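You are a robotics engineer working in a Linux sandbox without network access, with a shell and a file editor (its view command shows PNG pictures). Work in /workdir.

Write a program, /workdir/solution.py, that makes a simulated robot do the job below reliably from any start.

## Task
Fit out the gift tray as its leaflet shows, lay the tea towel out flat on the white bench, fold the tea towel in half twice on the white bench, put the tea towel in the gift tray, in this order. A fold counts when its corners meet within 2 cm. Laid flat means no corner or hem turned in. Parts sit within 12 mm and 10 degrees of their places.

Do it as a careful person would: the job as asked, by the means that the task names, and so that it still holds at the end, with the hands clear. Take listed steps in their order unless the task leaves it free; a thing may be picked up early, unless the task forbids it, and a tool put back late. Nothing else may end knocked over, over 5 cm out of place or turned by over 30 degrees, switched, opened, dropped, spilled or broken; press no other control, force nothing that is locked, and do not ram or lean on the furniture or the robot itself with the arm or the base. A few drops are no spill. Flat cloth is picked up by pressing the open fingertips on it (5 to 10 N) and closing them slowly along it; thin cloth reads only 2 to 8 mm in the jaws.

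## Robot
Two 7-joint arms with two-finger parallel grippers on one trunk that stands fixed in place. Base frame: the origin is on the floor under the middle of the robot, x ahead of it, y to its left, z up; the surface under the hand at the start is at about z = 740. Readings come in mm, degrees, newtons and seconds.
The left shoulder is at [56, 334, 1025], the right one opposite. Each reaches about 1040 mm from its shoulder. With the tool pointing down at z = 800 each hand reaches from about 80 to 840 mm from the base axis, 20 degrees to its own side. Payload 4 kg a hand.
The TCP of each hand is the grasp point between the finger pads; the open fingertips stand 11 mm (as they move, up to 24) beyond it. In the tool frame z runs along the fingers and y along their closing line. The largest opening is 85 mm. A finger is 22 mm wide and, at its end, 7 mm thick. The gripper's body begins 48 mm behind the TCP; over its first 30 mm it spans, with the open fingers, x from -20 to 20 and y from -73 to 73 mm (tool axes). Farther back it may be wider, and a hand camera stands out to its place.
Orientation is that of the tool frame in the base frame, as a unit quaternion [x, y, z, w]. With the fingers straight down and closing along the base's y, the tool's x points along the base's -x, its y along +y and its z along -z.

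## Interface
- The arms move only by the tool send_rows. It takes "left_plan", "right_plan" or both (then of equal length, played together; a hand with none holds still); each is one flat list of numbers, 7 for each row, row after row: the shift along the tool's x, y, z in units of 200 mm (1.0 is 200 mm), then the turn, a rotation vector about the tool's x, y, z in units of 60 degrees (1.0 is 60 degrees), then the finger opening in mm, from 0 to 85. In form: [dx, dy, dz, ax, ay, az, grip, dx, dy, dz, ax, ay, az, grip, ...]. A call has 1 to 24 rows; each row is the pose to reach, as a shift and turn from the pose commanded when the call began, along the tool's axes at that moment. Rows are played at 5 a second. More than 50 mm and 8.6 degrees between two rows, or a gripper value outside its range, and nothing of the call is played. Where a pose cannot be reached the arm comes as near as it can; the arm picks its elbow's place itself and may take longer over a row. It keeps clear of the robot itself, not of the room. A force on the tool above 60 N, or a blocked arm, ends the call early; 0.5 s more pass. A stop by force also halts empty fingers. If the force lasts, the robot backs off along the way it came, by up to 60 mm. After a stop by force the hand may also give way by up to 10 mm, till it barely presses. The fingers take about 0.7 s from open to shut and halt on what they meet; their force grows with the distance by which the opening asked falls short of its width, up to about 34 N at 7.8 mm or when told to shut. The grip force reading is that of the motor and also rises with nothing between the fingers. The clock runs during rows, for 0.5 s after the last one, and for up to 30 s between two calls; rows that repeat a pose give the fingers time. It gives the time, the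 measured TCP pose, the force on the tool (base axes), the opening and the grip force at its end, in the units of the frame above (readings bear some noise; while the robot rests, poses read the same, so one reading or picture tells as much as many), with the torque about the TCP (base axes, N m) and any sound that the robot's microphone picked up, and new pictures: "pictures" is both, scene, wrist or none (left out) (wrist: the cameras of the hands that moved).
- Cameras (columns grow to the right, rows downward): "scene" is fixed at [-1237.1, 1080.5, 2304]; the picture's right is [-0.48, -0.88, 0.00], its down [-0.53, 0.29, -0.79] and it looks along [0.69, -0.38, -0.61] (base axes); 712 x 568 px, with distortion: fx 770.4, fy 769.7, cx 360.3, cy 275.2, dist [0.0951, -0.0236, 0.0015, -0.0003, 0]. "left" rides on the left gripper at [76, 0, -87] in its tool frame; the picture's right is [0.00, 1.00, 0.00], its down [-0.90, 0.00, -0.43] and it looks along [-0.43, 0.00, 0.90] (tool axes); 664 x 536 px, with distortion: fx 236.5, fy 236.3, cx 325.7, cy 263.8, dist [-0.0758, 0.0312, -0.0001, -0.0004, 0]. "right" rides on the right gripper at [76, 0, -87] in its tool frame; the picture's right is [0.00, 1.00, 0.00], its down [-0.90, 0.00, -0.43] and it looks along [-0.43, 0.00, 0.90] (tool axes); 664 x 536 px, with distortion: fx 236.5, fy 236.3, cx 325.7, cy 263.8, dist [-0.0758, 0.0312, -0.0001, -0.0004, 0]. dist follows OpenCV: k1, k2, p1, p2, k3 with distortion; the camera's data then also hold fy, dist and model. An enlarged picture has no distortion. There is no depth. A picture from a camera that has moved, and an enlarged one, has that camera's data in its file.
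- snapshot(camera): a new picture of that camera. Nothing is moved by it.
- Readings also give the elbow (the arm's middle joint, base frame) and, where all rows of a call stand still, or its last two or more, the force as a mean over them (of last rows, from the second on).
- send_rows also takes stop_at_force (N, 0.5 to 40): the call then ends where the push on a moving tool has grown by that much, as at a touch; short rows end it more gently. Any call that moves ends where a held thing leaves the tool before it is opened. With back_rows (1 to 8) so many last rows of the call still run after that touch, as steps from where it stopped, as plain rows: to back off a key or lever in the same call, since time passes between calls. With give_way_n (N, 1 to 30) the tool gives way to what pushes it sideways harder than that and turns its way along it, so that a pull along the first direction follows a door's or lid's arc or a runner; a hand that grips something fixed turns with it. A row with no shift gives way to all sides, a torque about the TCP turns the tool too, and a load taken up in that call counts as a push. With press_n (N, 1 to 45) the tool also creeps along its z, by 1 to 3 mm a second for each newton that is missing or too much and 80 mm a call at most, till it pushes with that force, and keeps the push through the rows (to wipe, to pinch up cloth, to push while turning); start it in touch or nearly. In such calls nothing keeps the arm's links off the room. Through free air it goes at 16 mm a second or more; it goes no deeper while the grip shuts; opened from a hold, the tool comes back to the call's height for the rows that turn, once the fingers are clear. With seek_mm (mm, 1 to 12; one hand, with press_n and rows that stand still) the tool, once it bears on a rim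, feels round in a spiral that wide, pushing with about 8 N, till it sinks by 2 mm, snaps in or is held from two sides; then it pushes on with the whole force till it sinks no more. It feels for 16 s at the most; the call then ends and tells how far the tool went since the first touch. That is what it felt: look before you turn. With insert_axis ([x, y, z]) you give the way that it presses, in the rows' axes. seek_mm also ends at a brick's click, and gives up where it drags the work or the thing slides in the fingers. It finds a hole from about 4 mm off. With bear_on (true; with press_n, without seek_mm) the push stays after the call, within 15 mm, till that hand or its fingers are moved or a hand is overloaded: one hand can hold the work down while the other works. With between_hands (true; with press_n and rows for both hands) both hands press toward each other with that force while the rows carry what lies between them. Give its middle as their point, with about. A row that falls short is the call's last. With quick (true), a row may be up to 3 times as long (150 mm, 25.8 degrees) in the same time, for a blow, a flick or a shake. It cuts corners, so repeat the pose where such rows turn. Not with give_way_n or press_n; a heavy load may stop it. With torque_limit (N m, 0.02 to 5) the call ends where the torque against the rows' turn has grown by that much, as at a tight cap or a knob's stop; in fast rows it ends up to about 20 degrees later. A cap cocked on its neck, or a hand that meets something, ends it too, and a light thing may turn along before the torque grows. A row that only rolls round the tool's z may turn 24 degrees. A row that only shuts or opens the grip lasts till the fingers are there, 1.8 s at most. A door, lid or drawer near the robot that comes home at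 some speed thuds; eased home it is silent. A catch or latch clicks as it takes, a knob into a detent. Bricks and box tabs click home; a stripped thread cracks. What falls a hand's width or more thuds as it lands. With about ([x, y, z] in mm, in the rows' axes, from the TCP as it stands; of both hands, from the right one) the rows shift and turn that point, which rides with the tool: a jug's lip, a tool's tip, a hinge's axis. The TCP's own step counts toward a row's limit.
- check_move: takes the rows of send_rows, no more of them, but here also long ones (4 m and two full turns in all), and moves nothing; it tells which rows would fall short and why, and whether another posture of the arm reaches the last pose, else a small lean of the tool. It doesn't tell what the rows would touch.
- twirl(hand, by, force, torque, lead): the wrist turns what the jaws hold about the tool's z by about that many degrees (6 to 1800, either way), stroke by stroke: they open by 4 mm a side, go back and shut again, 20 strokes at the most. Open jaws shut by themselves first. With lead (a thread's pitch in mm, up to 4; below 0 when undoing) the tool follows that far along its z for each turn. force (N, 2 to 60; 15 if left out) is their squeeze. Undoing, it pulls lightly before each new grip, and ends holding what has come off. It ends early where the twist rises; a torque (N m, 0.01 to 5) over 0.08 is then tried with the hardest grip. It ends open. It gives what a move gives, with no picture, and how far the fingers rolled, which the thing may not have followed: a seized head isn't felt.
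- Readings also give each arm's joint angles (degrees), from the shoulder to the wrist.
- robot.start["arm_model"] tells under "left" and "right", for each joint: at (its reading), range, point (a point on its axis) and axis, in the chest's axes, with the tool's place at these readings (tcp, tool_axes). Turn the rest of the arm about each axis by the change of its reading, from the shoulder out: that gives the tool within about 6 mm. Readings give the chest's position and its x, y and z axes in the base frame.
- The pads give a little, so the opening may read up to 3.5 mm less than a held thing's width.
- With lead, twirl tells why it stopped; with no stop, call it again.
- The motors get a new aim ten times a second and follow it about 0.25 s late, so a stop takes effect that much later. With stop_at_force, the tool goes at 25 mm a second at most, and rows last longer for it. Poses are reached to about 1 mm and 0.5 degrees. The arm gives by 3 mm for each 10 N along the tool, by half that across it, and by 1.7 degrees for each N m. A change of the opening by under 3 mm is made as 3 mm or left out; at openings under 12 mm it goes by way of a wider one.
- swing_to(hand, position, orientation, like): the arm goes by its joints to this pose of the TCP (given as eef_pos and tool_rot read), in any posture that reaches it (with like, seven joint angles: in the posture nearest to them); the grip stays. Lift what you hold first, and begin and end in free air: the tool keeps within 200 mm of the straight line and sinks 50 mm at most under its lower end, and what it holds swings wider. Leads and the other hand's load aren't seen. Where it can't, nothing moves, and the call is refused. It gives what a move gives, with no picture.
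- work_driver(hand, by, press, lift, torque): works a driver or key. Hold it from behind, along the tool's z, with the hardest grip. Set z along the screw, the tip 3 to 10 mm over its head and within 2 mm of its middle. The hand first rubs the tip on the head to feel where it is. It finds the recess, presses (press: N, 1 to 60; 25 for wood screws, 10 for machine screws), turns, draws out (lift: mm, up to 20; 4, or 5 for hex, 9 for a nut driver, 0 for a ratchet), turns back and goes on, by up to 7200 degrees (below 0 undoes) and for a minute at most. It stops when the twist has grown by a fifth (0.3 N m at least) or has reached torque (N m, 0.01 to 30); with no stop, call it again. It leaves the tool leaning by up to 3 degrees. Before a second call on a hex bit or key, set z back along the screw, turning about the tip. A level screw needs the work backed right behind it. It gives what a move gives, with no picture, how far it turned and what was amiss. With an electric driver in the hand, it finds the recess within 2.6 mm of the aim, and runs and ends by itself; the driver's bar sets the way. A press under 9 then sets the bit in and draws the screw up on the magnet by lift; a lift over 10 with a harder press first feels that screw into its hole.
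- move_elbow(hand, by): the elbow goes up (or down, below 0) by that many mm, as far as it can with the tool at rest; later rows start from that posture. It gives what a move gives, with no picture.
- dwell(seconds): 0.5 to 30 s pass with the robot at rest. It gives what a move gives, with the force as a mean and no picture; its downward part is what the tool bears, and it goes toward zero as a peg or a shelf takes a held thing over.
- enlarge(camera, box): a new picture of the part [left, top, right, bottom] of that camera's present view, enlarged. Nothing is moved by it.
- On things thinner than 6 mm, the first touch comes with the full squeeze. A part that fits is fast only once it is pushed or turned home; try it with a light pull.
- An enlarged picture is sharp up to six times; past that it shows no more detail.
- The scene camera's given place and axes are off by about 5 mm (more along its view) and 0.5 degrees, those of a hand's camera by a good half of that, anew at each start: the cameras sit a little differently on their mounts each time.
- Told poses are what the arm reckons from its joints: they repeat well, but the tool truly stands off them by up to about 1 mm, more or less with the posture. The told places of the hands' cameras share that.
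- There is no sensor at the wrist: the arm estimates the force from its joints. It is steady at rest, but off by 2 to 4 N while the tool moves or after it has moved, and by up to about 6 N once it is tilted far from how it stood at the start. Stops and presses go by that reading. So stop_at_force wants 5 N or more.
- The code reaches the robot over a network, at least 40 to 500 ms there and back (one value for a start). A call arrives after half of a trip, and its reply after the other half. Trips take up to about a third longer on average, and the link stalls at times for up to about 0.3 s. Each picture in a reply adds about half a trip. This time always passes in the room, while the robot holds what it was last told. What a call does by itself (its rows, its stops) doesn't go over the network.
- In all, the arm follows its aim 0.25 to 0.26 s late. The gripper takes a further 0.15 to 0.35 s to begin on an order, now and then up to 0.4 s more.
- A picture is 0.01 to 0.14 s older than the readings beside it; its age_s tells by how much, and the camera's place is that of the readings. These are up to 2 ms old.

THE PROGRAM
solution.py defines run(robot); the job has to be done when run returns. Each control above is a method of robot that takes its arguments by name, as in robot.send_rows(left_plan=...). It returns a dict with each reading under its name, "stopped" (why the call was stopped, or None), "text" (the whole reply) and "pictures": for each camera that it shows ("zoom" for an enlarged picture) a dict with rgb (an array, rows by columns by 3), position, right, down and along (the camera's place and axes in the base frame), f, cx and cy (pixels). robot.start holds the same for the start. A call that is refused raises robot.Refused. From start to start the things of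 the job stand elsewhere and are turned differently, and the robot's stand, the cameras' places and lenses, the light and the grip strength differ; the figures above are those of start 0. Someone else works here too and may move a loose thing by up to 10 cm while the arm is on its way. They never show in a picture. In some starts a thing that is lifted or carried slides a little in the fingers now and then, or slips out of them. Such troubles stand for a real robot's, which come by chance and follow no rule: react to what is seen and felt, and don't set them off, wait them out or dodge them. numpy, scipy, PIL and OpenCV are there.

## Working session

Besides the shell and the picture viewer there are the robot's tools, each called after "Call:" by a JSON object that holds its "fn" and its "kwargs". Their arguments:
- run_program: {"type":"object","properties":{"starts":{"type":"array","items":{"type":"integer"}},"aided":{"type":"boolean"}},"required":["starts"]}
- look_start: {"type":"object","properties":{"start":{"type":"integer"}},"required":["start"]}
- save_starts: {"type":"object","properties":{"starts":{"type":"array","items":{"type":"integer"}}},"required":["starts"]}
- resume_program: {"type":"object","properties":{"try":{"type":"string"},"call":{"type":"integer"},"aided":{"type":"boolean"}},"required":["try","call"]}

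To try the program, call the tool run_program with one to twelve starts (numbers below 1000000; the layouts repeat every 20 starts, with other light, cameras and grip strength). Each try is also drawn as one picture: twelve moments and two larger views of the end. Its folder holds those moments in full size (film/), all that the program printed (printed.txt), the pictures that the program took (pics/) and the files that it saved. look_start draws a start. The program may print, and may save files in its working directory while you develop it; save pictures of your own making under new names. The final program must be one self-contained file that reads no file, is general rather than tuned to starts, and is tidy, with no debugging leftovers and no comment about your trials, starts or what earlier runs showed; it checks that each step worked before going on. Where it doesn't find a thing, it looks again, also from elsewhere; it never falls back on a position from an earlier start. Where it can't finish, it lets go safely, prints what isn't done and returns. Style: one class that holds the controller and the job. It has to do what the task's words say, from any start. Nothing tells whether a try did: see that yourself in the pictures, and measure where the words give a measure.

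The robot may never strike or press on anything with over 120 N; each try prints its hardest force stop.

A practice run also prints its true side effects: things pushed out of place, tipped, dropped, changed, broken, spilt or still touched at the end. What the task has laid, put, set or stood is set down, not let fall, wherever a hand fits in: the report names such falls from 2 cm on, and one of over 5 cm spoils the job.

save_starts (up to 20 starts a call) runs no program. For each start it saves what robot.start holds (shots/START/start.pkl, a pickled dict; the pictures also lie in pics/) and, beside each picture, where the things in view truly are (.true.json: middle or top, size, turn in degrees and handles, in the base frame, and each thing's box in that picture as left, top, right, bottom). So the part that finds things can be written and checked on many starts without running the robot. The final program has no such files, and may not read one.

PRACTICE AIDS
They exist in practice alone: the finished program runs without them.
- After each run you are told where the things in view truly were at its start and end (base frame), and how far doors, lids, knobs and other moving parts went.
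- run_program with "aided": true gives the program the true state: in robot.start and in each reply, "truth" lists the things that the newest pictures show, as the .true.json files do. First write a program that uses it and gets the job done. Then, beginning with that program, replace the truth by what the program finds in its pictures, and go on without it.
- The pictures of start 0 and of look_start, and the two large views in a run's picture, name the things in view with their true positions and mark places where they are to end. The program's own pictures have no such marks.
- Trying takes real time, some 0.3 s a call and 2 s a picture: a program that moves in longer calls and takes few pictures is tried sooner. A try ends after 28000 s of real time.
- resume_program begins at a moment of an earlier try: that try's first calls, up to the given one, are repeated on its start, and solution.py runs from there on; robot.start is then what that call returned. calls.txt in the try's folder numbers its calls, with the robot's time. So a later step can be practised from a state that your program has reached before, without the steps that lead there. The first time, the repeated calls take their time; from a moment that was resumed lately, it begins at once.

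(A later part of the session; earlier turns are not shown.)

Call:
{"fn": "run_program", "kwargs": {"starts": [100,101,102,103,105,108,109,111,113,115,116,118], "aided": true}}

```text
start 100: the program ran to its end; ended at 1831 s after 846 calls; force stops 0; side effects: gt towel is still touched; picture: runs/058_start100/film.png
truly, at the start (base frame, mm): purple card divider middle [435.0, 565.0, 767.0], turned -90.0 degrees; pink notelet box middle [294.0, 671.0, 767.0], turned 38.0 degrees; blue seal box middle [546.0, 678.0, 767.0], turned -105.0 degrees; yellow peg box middle [435.0, 655.0, 767.0], turned 71.0 degrees; tea towel middle [421.0, 298.0, 757.0], its own corners [[379.0, 374.0, 741.0], [311.0, 245.0, 741.0], [547.0, 250.0, 741.0], [455.0, 422.0, 741.0]], 27% lying open; white bench top [630.0, 230.0, 740.0], turned -90.0 degrees; gift tray top [430.0, -112.0, 744.0], turned -90.0 degrees; gift tray middle [430.0, -80.0, 755.0], turned -90.0 degrees; gift set leaflet middle [752.0, 215.0, 873.0], turned -77.0 degrees; gift parts board middle [435.0, 610.0, 748.0], turned -90.0 degrees
truly, at the end (base frame, mm): purple card divider middle [430.0, -9.0, 765.0], turned -90.0 degrees; pink notelet box middle [508.0, 25.0, 765.0], turned 89.0 degrees; blue seal box middle [413.0, 25.0, 765.0], turned -89.0 degrees; yellow peg box middle [339.0, 25.0, 765.0], turned 90.0 degrees; tea towel middle [485.0, 334.0, 1186.0], its own corners [[491.0, 412.0, 1194.0], [469.0, 408.0, 1056.0], [537.0, 355.0, 1126.0], [504.0, 405.0, 1193.0]], 9% lying open; white bench top [630.0, 230.0, 740.0], turned -90.0 degrees; gift tray top [431.0, -111.0, 744.0], turned -90.0 degrees; gift tray middle [431.0, -80.0, 755.0], turned -90.0 degrees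; gift set leaflet middle [752.0, 215.0, 873.0], turned -77.0 degrees

start 101: the program ran to its end; ended at 2119 s after 830 calls; force stops 0; side effects: gt towel is still touched; picture: runs/058_start101/film.png
truly, at the start (base frame, mm): purple card divider middle [385.0, 515.0, 767.0], turned -90.0 degrees; pink notelet box middle [224.0, 636.0, 766.0], turned 0.0 degrees; blue seal box middle [555.0, 630.0, 766.0], turned -89.0 degrees; yellow peg box middle [328.0, 617.0, 767.0], turned 101.0 degrees; tea towel middle [463.0, 239.0, 758.0], its own corners [[431.0, 316.0, 741.0], [356.0, 193.0, 741.0], [577.0, 201.0, 764.0], [492.0, 347.0, 741.0]], 26% lying open; white bench top [580.0, 180.0, 740.0], turned -90.0 degrees; gift tray top [380.0, -162.0, 744.0], turned -90.0 degrees; gift set leaflet middle [674.0, 243.0, 873.0], turned -102.0 degrees; gift tray middle [380.0, -130.0, 755.0], turned -90.0 degrees; gift parts board middle [385.0, 560.0, 748.0], turned -90.0 degrees
truly, at the end (base frame, mm): purple card divider middle [377.0, -60.0, 765.0], turned -89.0 degrees; pink notelet box middle [453.0, -24.0, 765.0], turned 92.0 degrees; blue seal box middle [360.0, -27.0, 765.0], turned -88.0 degrees; yellow peg box middle [285.0, -27.0, 765.0], turned 91.0 degrees; tea towel middle [355.0, 233.0, 744.0], its own corners [[491.0, 342.0, 741.0], [484.0, 327.0, 743.0], [214.0, 330.0, 748.0], [217.0, 340.0, 741.0]], 46% lying open; white bench top [580.0, 180.0, 740.0], turned -90.0 degrees; gift tray top [380.0, -162.0, 744.0], turned -89.0 degrees; gift parts board middle [385.0, 562.0, 748.0], turned -90.0 degrees; gift tray middle [379.0, -131.0, 755.0], turned -89.0 degrees; gift set leaflet middle [674.0, 243.0, 873.0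], turned -102.0 degrees

start 102: the program ran to its end; ended at 1997 s after 845 calls; force stops 0; side effects: gt towel is still touched; picture: runs/058_start102/film.png
truly, at the start (base frame, mm): purple card divider middle [387.0, 601.0, 767.0], turned -92.0 degrees; pink notelet box middle [252.0, 705.0, 767.0], turned -6.0 degrees; blue seal box middle [545.0, 704.0, 767.0], turned 108.0 degrees; yellow peg box middle [338.0, 694.0, 767.0], turned -23.0 degrees; tea towel middle [399.0, 358.0, 757.0], its own corners [[361.0, 432.0, 741.0], [284.0, 304.0, 741.0], [514.0, 323.0, 741.0], [405.0, 466.0, 741.0]], 27% lying open; white bench top [580.0, 280.0, 740.0], turned -90.0 degrees; gift tray top [380.0, -62.0, 744.0], turned -90.0 degrees; gift tray middle [380.0, -30.0, 755.0], turned -90.0 degrees; gift parts board middle [389.0, 646.0, 748.0], turned -92.0 degrees
truly, at the end (base frame, mm): purple card divider middle [381.0, 40.0, 765.0], turned -90.0 degrees; pink notelet box middle [457.0, 74.0, 765.0], turned -90.0 degrees; blue seal box middle [364.0, 72.0, 765.0], turned 92.0 degrees; yellow peg box middle [290.0, 72.0, 765.0], turned -90.0 degrees; tea towel middle [307.0, 403.0, 751.0], its own corners [[248.0, 638.0, 825.0], [466.0, 328.0, 741.0], [255.0, 144.0, 773.0], [432.0, 508.0, 741.0]], 54% lying open; white bench top [580.0, 280.0, 740.0], turned -90.0 degrees; gift tray top [381.0, -62.0, 744.0], turned -90.0 degrees; gift parts board middle [389.0, 649.0, 748.0], turned -92.0 degrees; gift tray middle [381.0, -31.0, 755.0], turned -90.0 degrees; gift set leaflet middle [657.0, 279.0, 873.0], turned -89.0 degrees

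start 103: the program ran to its end; ended at 2026 s after 820 calls; force stops 0; side effects: gt towel is still touched; picture: runs/058_start103/film.png
truly, at the start (base frame, mm): purple card divider middle [390.0, 654.0, 767.0], turned -90.0 degrees; pink notelet box middle [251.0, 717.0, 767.0], turned -72.0 degrees; blue seal box middle [549.0, 777.0, 766.0], turned 9.0 degrees; yellow peg box middle [454.0, 711.0, 767.0], turned -50.0 degrees; tea towel middle [476.0, 426.0, 760.0], its own corners [[461.0, 511.0, 741.0], [356.0, 417.0, 741.0], [590.0, 391.0, 754.0], [512.0, 546.0, 756.0]], 27% lying open; white bench top [580.0, 330.0, 740.0], turned -90.0 degrees; gift tray top [380.0, -12.0, 744.0], turned -90.0 degrees; gift set leaflet middle [683.0, 383.0, 873.0], turned -98.0 degrees; gift tray middle [380.0, 20.0, 755.0], turned -90.0 degrees; gift parts board middle [389.0, 699.0, 748.0], turned -90.0 degrees
truly, at the end (base frame, mm): purple card divider middle [377.0, 81.0, 765.0], turned -87.0 degrees; pink notelet box middle [452.0, 118.0, 765.0], turned -87.0 degrees; blue seal box middle [359.0, 115.0, 765.0], turned 93.0 degrees; yellow peg box middle [280.0, 111.0, 765.0], turned -84.0 degrees; tea towel middle [266.0, 365.0, 747.0], its own corners [[285.0, 597.0, 741.0], [362.0, 303.0, 741.0], [241.0, 141.0, 757.0], [405.0, 415.0, 741.0]], 40% lying open; white bench top [580.0, 330.0, 740.0], turned -90.0 degrees; gift tray top [381.0, -21.0, 744.0], turned -87.0 degrees; gift tray middle [380.0, 11.0, 755.0], turned -87.0 degrees

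start 105: the program ran to its end; ended at 1930 s after 868 calls; force stops 0; side effects: gt towel is still touched; picture: runs/058_start105/film.png
truly, at the start (base frame, mm): purple card divider middle [485.0, 558.0, 767.0], turned -89.0 degrees; pink notelet box middle [344.0, 643.0, 767.0], turned -121.0 degrees; blue seal box middle [580.0, 651.0, 767.0], turned -179.0 degrees; yellow peg box middle [496.0, 635.0, 767.0], turned -89.0 degrees; tea towel middle [596.0, 299.0, 759.0], its own corners [[564.0, 374.0, 741.0], [488.0, 253.0, 741.0], [711.0, 249.0, 745.0], [645.0, 415.0, 741.0]], 26% lying open; white bench top [680.0, 230.0, 740.0], turned -90.0 degrees; gift tray top [480.0, -112.0, 744.0], turned -90.0 degrees; gift tray middle [480.0, -80.0, 755.0], turned -90.0 degrees; gift set leaflet middle [805.0, 221.0, 873.0], turned -99.0 degrees; gift parts board middle [485.0, 603.0, 748.0], turned -89.0 degrees
truly, at the end (base frame, mm): purple card divider middle [481.0, -9.0, 765.0], turned -90.0 degrees; pink notelet box middle [557.0, 25.0, 765.0], turned -91.0 degrees; blue seal box middle [462.0, 25.0, 765.0], turned -90.0 degrees; yellow peg box middle [389.0, 25.0, 765.0], turned -90.0 degrees; tea towel middle [469.0, 155.0, 1069.0], its own corners [[449.0, 202.0, 815.0], [472.0, 229.0, 1075.0], [478.0, 113.0, 1280.0], [406.0, 170.0, 931.0]], 9% lying open; white bench top [680.0, 230.0, 740.0], turned -90.0 degrees; gift tray top [480.0, -111.0, 744.0], turned -90.0 degrees; gift parts board middle [485.0, 603.0, 748.0], turned -89.0 degrees

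start 108: the program ran to its end; ended at 1962 s after 746 calls; force stops 0; side effects: gt towel is still touched; picture: runs/058_start108/film.png
truly, at the start (base frame, mm): purple card divider middle [433.0, 514.0, 767.0], turned -84.0 degrees; pink notelet box middle [326.0, 581.0, 767.0], turned -84.0 degrees; blue seal box middle [523.0, 626.0, 767.0], turned 170.0 degrees; yellow peg box middle [437.0, 592.0, 767.0], turned -84.0 degrees; tea towel middle [479.0, 272.0, 762.0], its own corners [[464.0, 355.0, 741.0], [371.0, 254.0, 741.0], [587.0, 214.0, 750.0], [538.0, 391.0, 741.0]], 29% lying open; white bench top [630.0, 180.0, 740.0], turned -90.0 degrees; gift tray top [430.0, -162.0, 744.0], turned -90.0 degrees; gift set leaflet middle [681.0, 237.0, 873.0], turned -87.0 degrees; gift tray middle [430.0, -130.0, 755.0], turned -90.0 degrees; gift parts board middle [428.0, 559.0, 748.0], turned -84.0 degrees
truly, at the end (base frame, mm): purple card divider middle [430.0, -59.0, 765.0], turned -90.0 degrees; pink notelet box middle [507.0, -24.0, 765.0], turned -91.0 degrees; blue seal box middle [413.0, -23.0, 765.0], turned 89.0 degrees; yellow peg box middle [339.0, -23.0, 765.0], turned -92.0 degrees; tea towel middle [429.0, 245.0, 998.0], its own corners [[379.0, 48.0, 870.0], [429.0, 450.0, 853.0], [382.0, 421.0, 1096.0], [386.0, 79.0, 1084.0]], 20% lying open; white bench top [630.0, 180.0, 740.0], turned -90.0 degrees; gift tray top [430.0, -161.0, 744.0], turned -91.0 degrees; gift parts board middle [427.0, 561.0, 748.0], turned -85.0 degrees; gift set leaflet middle [681.0, 237.0, 873.0], turned -87.0 degrees; gift tray middle [430.0, -129.0, 755.0], turned -91.0 degrees

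start 109: the program ran to its end; ended at 1976 s after 812 calls; force stops 0; side effects: gt towel is still touched; picture: runs/058_start109/film.png
truly, at the start (base frame, mm): purple card divider middle [387.0, 651.0, 767.0], turned -92.0 degrees; pink notelet box middle [266.0, 740.0, 767.0], turned 8.0 degrees; blue seal box middle [505.0, 750.0, 767.0], turned -120.0 degrees; yellow peg box middle [365.0, 706.0, 767.0], turned -166.0 degrees; tea towel middle [412.0, 385.0, 754.0], its own corners [[371.0, 465.0, 741.0], [300.0, 344.0, 741.0], [546.0, 329.0, 741.0], [460.0, 511.0, 745.0]], 31% lying open; white bench top [580.0, 330.0, 740.0], turned -90.0 degrees; gift tray top [380.0, -12.0, 744.0], turned -90.0 degrees; gift tray middle [380.0, 20.0, 755.0], turned -90.0 degrees; gift set leaflet middle [658.0, 377.0, 873.0], turned -98.0 degrees; gift parts board middle [388.0, 696.0, 748.0], turned -92.0 degrees
truly, at the end (base frame, mm): purple card divider middle [379.0, 91.0, 765.0], turned -90.0 degrees; pink notelet box middle [455.0, 125.0, 765.0], turned 91.0 degrees; blue seal box middle [362.0, 125.0, 765.0], turned -88.0 degrees; yellow peg box middle [288.0, 123.0, 765.0], turned -88.0 degrees; tea towel middle [374.0, 335.0, 745.0], its own corners [[221.0, 529.0, 745.0], [220.0, 154.0, 741.0], [531.0, 161.0, 741.0], [532.0, 520.0, 748.0]], 84% lying open; white bench top [580.0, 330.0, 740.0], turned -90.0 degrees; gift tray top [380.0, -12.0, 744.0], turned -90.0 degrees; gift set leaflet middle [658.0, 377.0, 873.0], turned -98.0 degrees; gift tray middle [380.0, 20.0, 755.0], turned -90.0 degrees; gift parts board middle [388.0, 698.0, 748.0], turned -91.0 degrees

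start 111: the program ran to its end; ended at 1774 s after 794 calls; force stops 0; side effects: gt towel is still touched; picture: runs/058_start111/film.png
truly, at the start (base frame, mm): purple card divider middle [498.0, 581.0, 767.0], turned -87.0 degrees; pink notelet box middle [386.0, 673.0, 767.0], turned -22.0 degrees; blue seal box middle [637.0, 655.0, 767.0], turned -112.0 degrees; yellow peg box middle [510.0, 682.0, 767.0], turned 85.0 degrees; tea towel middle [563.0, 305.0, 755.0], its own corners [[542.0, 392.0, 741.0], [435.0, 292.0, 741.0], [684.0, 249.0, 741.0], [631.0, 422.0, 743.0]], 30% lying open; white bench top [680.0, 230.0, 740.0], turned -90.0 degrees; gift tray top [480.0, -112.0, 744.0], turned -90.0 degrees; gift tray middle [480.0, -80.0, 755.0], turned -90.0 degrees
truly, at the end (base frame, mm): purple card divider middle [481.0, -11.0, 765.0], turned -90.0 degrees; pink notelet box middle [557.0, 22.0, 765.0], turned -90.0 degrees; blue seal box middle [463.0, 21.0, 765.0], turned -90.0 degrees; yellow peg box middle [388.0, 22.0, 765.0], turned 90.0 degrees; tea towel middle [437.0, 269.0, 743.0], its own corners [[610.0, 457.0, 752.0], [545.0, 57.0, 741.0], [348.0, 105.0, 743.0], [375.0, 472.0, 742.0]], 76% lying open; white bench top [680.0, 230.0, 740.0], turned -90.0 degrees; gift tray top [480.0, -113.0, 744.0], turned -90.0 degrees; gift parts board middle [496.0, 626.0, 748.0], turned -87.0 degrees; gift tray middle [480.0, -82.0, 755.0], turned -90.0 degrees

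start 113: the program ran to its end; ended at 1925 s after 795 calls; force stops 0; side effects: gt towel is still touched; picture: runs/058_start113/film.png
truly, at the start (base frame, mm): purple card divider middle [431.0, 510.0, 767.0], turned -95.0 degrees; pink notelet box middle [331.0, 603.0, 767.0], turned 56.0 degrees; blue seal box middle [547.0, 563.0, 767.0], turned -74.0 degrees; yellow peg box middle [450.0, 586.0, 767.0], turned -95.0 degrees; tea towel middle [495.0, 286.0, 757.0], its own corners [[460.0, 358.0, 741.0], [380.0, 245.0, 741.0], [616.0, 236.0, 741.0], [542.0, 408.0, 742.0]], 30% lying open; white bench top [630.0, 180.0, 740.0], turned -90.0 degrees; gift tray top [430.0, -162.0, 744.0], turned -90.0 degrees; gift set leaflet middle [750.0, 176.0, 873.0], turned -82.0 degrees; gift tray middle [430.0, -130.0, 755.0], turned -90.0 degrees; gift parts board middle [435.0, 555.0, 748.0], turned -95.0 degrees
truly, at the end (base frame, mm): purple card divider middle [431.0, -60.0, 765.0], turned -90.0 degrees; pink notelet box middle [508.0, -26.0, 765.0], turned 89.0 degrees; blue seal box middle [415.0, -25.0, 765.0], turned -91.0 degrees; yellow peg box middle [340.0, -26.0, 765.0], turned -90.0 degrees; tea towel middle [491.0, 197.0, 1266.0], its own corners [[534.0, 202.0, 1185.0], [451.0, 216.0, 1414.0], [473.0, 166.0, 1164.0], [525.0, 243.0, 1044.0]], 12% lying open; white bench top [630.0, 180.0, 740.0], turned -90.0 degrees; gift tray top [431.0, -162.0, 744.0], turned -90.0 degrees; gift parts board middle [435.0, 555.0, 748.0], turned -95.0 degrees; gift set leaflet middle [750.0, 176.0, 873.0], turned -82.0 degrees; dispenser leaflet middle [934.0, 180.0, 1533.0], turned -90.0 degrees

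start 115: the program ran to its end; ended at 1653 s after 719 calls; force stops 0; side effects: gt towel is still touched; picture: runs/058_start115/film.png
truly, at the start (base frame, mm): purple card divider middle [506.0, 668.0, 767.0], turned -90.0 degrees; pink notelet box middle [375.0, 786.0, 767.0], turned 163.0 degrees; blue seal box middle [608.0, 724.0, 767.0], turned -176.0 degrees; yellow peg box middle [518.0, 745.0, 767.0], turned -90.0 degrees; tea towel middle [489.0, 368.0, 759.0], its own corners [[449.0, 442.0, 741.0], [381.0, 313.0, 741.0], [602.0, 341.0, 787.0], [515.0, 497.0, 741.0]], 26% lying open; gift tray top [480.0, -12.0, 744.0], turned -90.0 degrees; gift set leaflet middle [689.0, 400.0, 873.0], turned -101.0 degrees; gift parts board middle [506.0, 713.0, 748.0], turned -90.0 degrees; gift tray middle [480.0, 20.0, 755.0], turned -90.0 degrees
truly, at the end (base frame, mm): purple card divider middle [481.0, 91.0, 765.0], turned -90.0 degrees; pink notelet box middle [557.0, 125.0, 765.0], turned 91.0 degrees; blue seal box middle [465.0, 126.0, 765.0], turned -89.0 degrees; yellow peg box middle [389.0, 125.0, 765.0], turned -90.0 degrees; tea towel middle [445.0, -305.0, 853.0], its own corners [[403.0, -243.0, 741.0], [398.0, -381.0, 1046.0], [388.0, -287.0, 860.0], [456.0, -132.0, 747.0]], 17% lying open; white bench top [680.0, 330.0, 740.0], turned -90.0 degrees; gift tray top [481.0, -12.0, 744.0], turned -90.0 degrees; gift set leaflet middle [722.0, 404.0, 873.0], turned -94.0 degrees

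start 116: the program ran to its end; ended at 1964 s after 862 calls; force stops 0; side effects: gt towel is still touched; picture: runs/058_start116/film.png
truly, at the start (base frame, mm): purple card divider middle [435.0, 615.0, 767.0], turned -90.0 degrees; pink notelet box middle [276.0, 703.0, 767.0], turned 21.0 degrees; blue seal box middle [567.0, 671.0, 767.0], turned -117.0 degrees; yellow peg box middle [453.0, 716.0, 767.0], turned 135.0 degrees; tea towel middle [518.0, 319.0, 766.0], its own corners [[494.0, 393.0, 741.0], [421.0, 271.0, 741.0], [613.0, 277.0, 836.0], [558.0, 425.0, 741.0]], 23% lying open; gift tray top [430.0, -62.0, 744.0], turned -90.0 degrees; gift tray middle [430.0, -30.0, 755.0], turned -90.0 degrees; gift parts board middle [435.0, 660.0, 748.0], turned -90.0 degrees
truly, at the end (base frame, mm): purple card divider middle [432.0, 38.0, 765.0], turned -90.0 degrees; pink notelet box middle [510.0, 72.0, 765.0], turned 90.0 degrees; blue seal box middle [417.0, 73.0, 765.0], turned -90.0 degrees; yellow peg box middle [343.0, 72.0, 765.0], turned 90.0 degrees; tea towel middle [560.0, 327.0, 1288.0], its own corners [[547.0, 274.0, 1477.0], [511.0, 305.0, 1129.0], [549.0, 314.0, 1048.0], [481.0, 332.0, 1298.0]], 8% lying open; gift tray top [433.0, -64.0, 744.0], turned -90.0 degrees; gift set leaflet middle [663.0, 380.0, 873.0], turned -93.0 degrees

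start 118: the program ran to its end; ended at 1887 s after 848 calls; force stops 0; side effects: gt towel is still touched; picture: runs/058_start118/film.png
truly, at the start (base frame, mm): purple card divider middle [420.0, 527.0, 767.0], turned -82.0 degrees; pink notelet box middle [310.0, 588.0, 767.0], turned -82.0 degrees; blue seal box middle [545.0, 638.0, 767.0], turned -62.0 degrees; yellow peg box middle [427.0, 628.0, 767.0], turned -170.0 degrees; tea towel middle [391.0, 265.0, 758.0], its own corners [[370.0, 344.0, 741.0], [276.0, 230.0, 741.0], [494.0, 195.0, 741.0], [436.0, 368.0, 741.0]], 27% lying open; white bench top [580.0, 180.0, 740.0], turned -90.0 degrees; gift tray top [380.0, -162.0, 744.0], turned -90.0 degrees; gift tray middle [380.0, -130.0, 755.0], turned -90.0 degrees; gift parts board middle [414.0, 571.0, 748.0], turned -82.0 degrees; gift set leaflet middle [662.0, 79.0, 873.0], turned -91.0 degrees
truly, at the end (base frame, mm): purple card divider middle [381.0, -60.0, 765.0], turned -90.0 degrees; pink notelet box middle [457.0, -27.0, 765.0], turned -89.0 degrees; blue seal box middle [365.0, -26.0, 765.0], turned -89.0 degrees; tea towel middle [344.0, 218.0, 750.0], its own corners [[363.0, 297.0, 741.0], [472.0, 265.0, 750.0], [482.0, 276.0, 741.0], [329.0, 255.0, 743.0]], 30% lying open; white bench top [580.0, 180.0, 740.0], turned -90.0 degrees; gift tray top [382.0, -162.0, 744.0], turned -90.0 degrees; gift set leaflet middle [662.0, 79.0, 873.0], turned -91.0 degrees; gift tray middle [382.0, -131.0, 755.0], turned -90.0 degrees
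```

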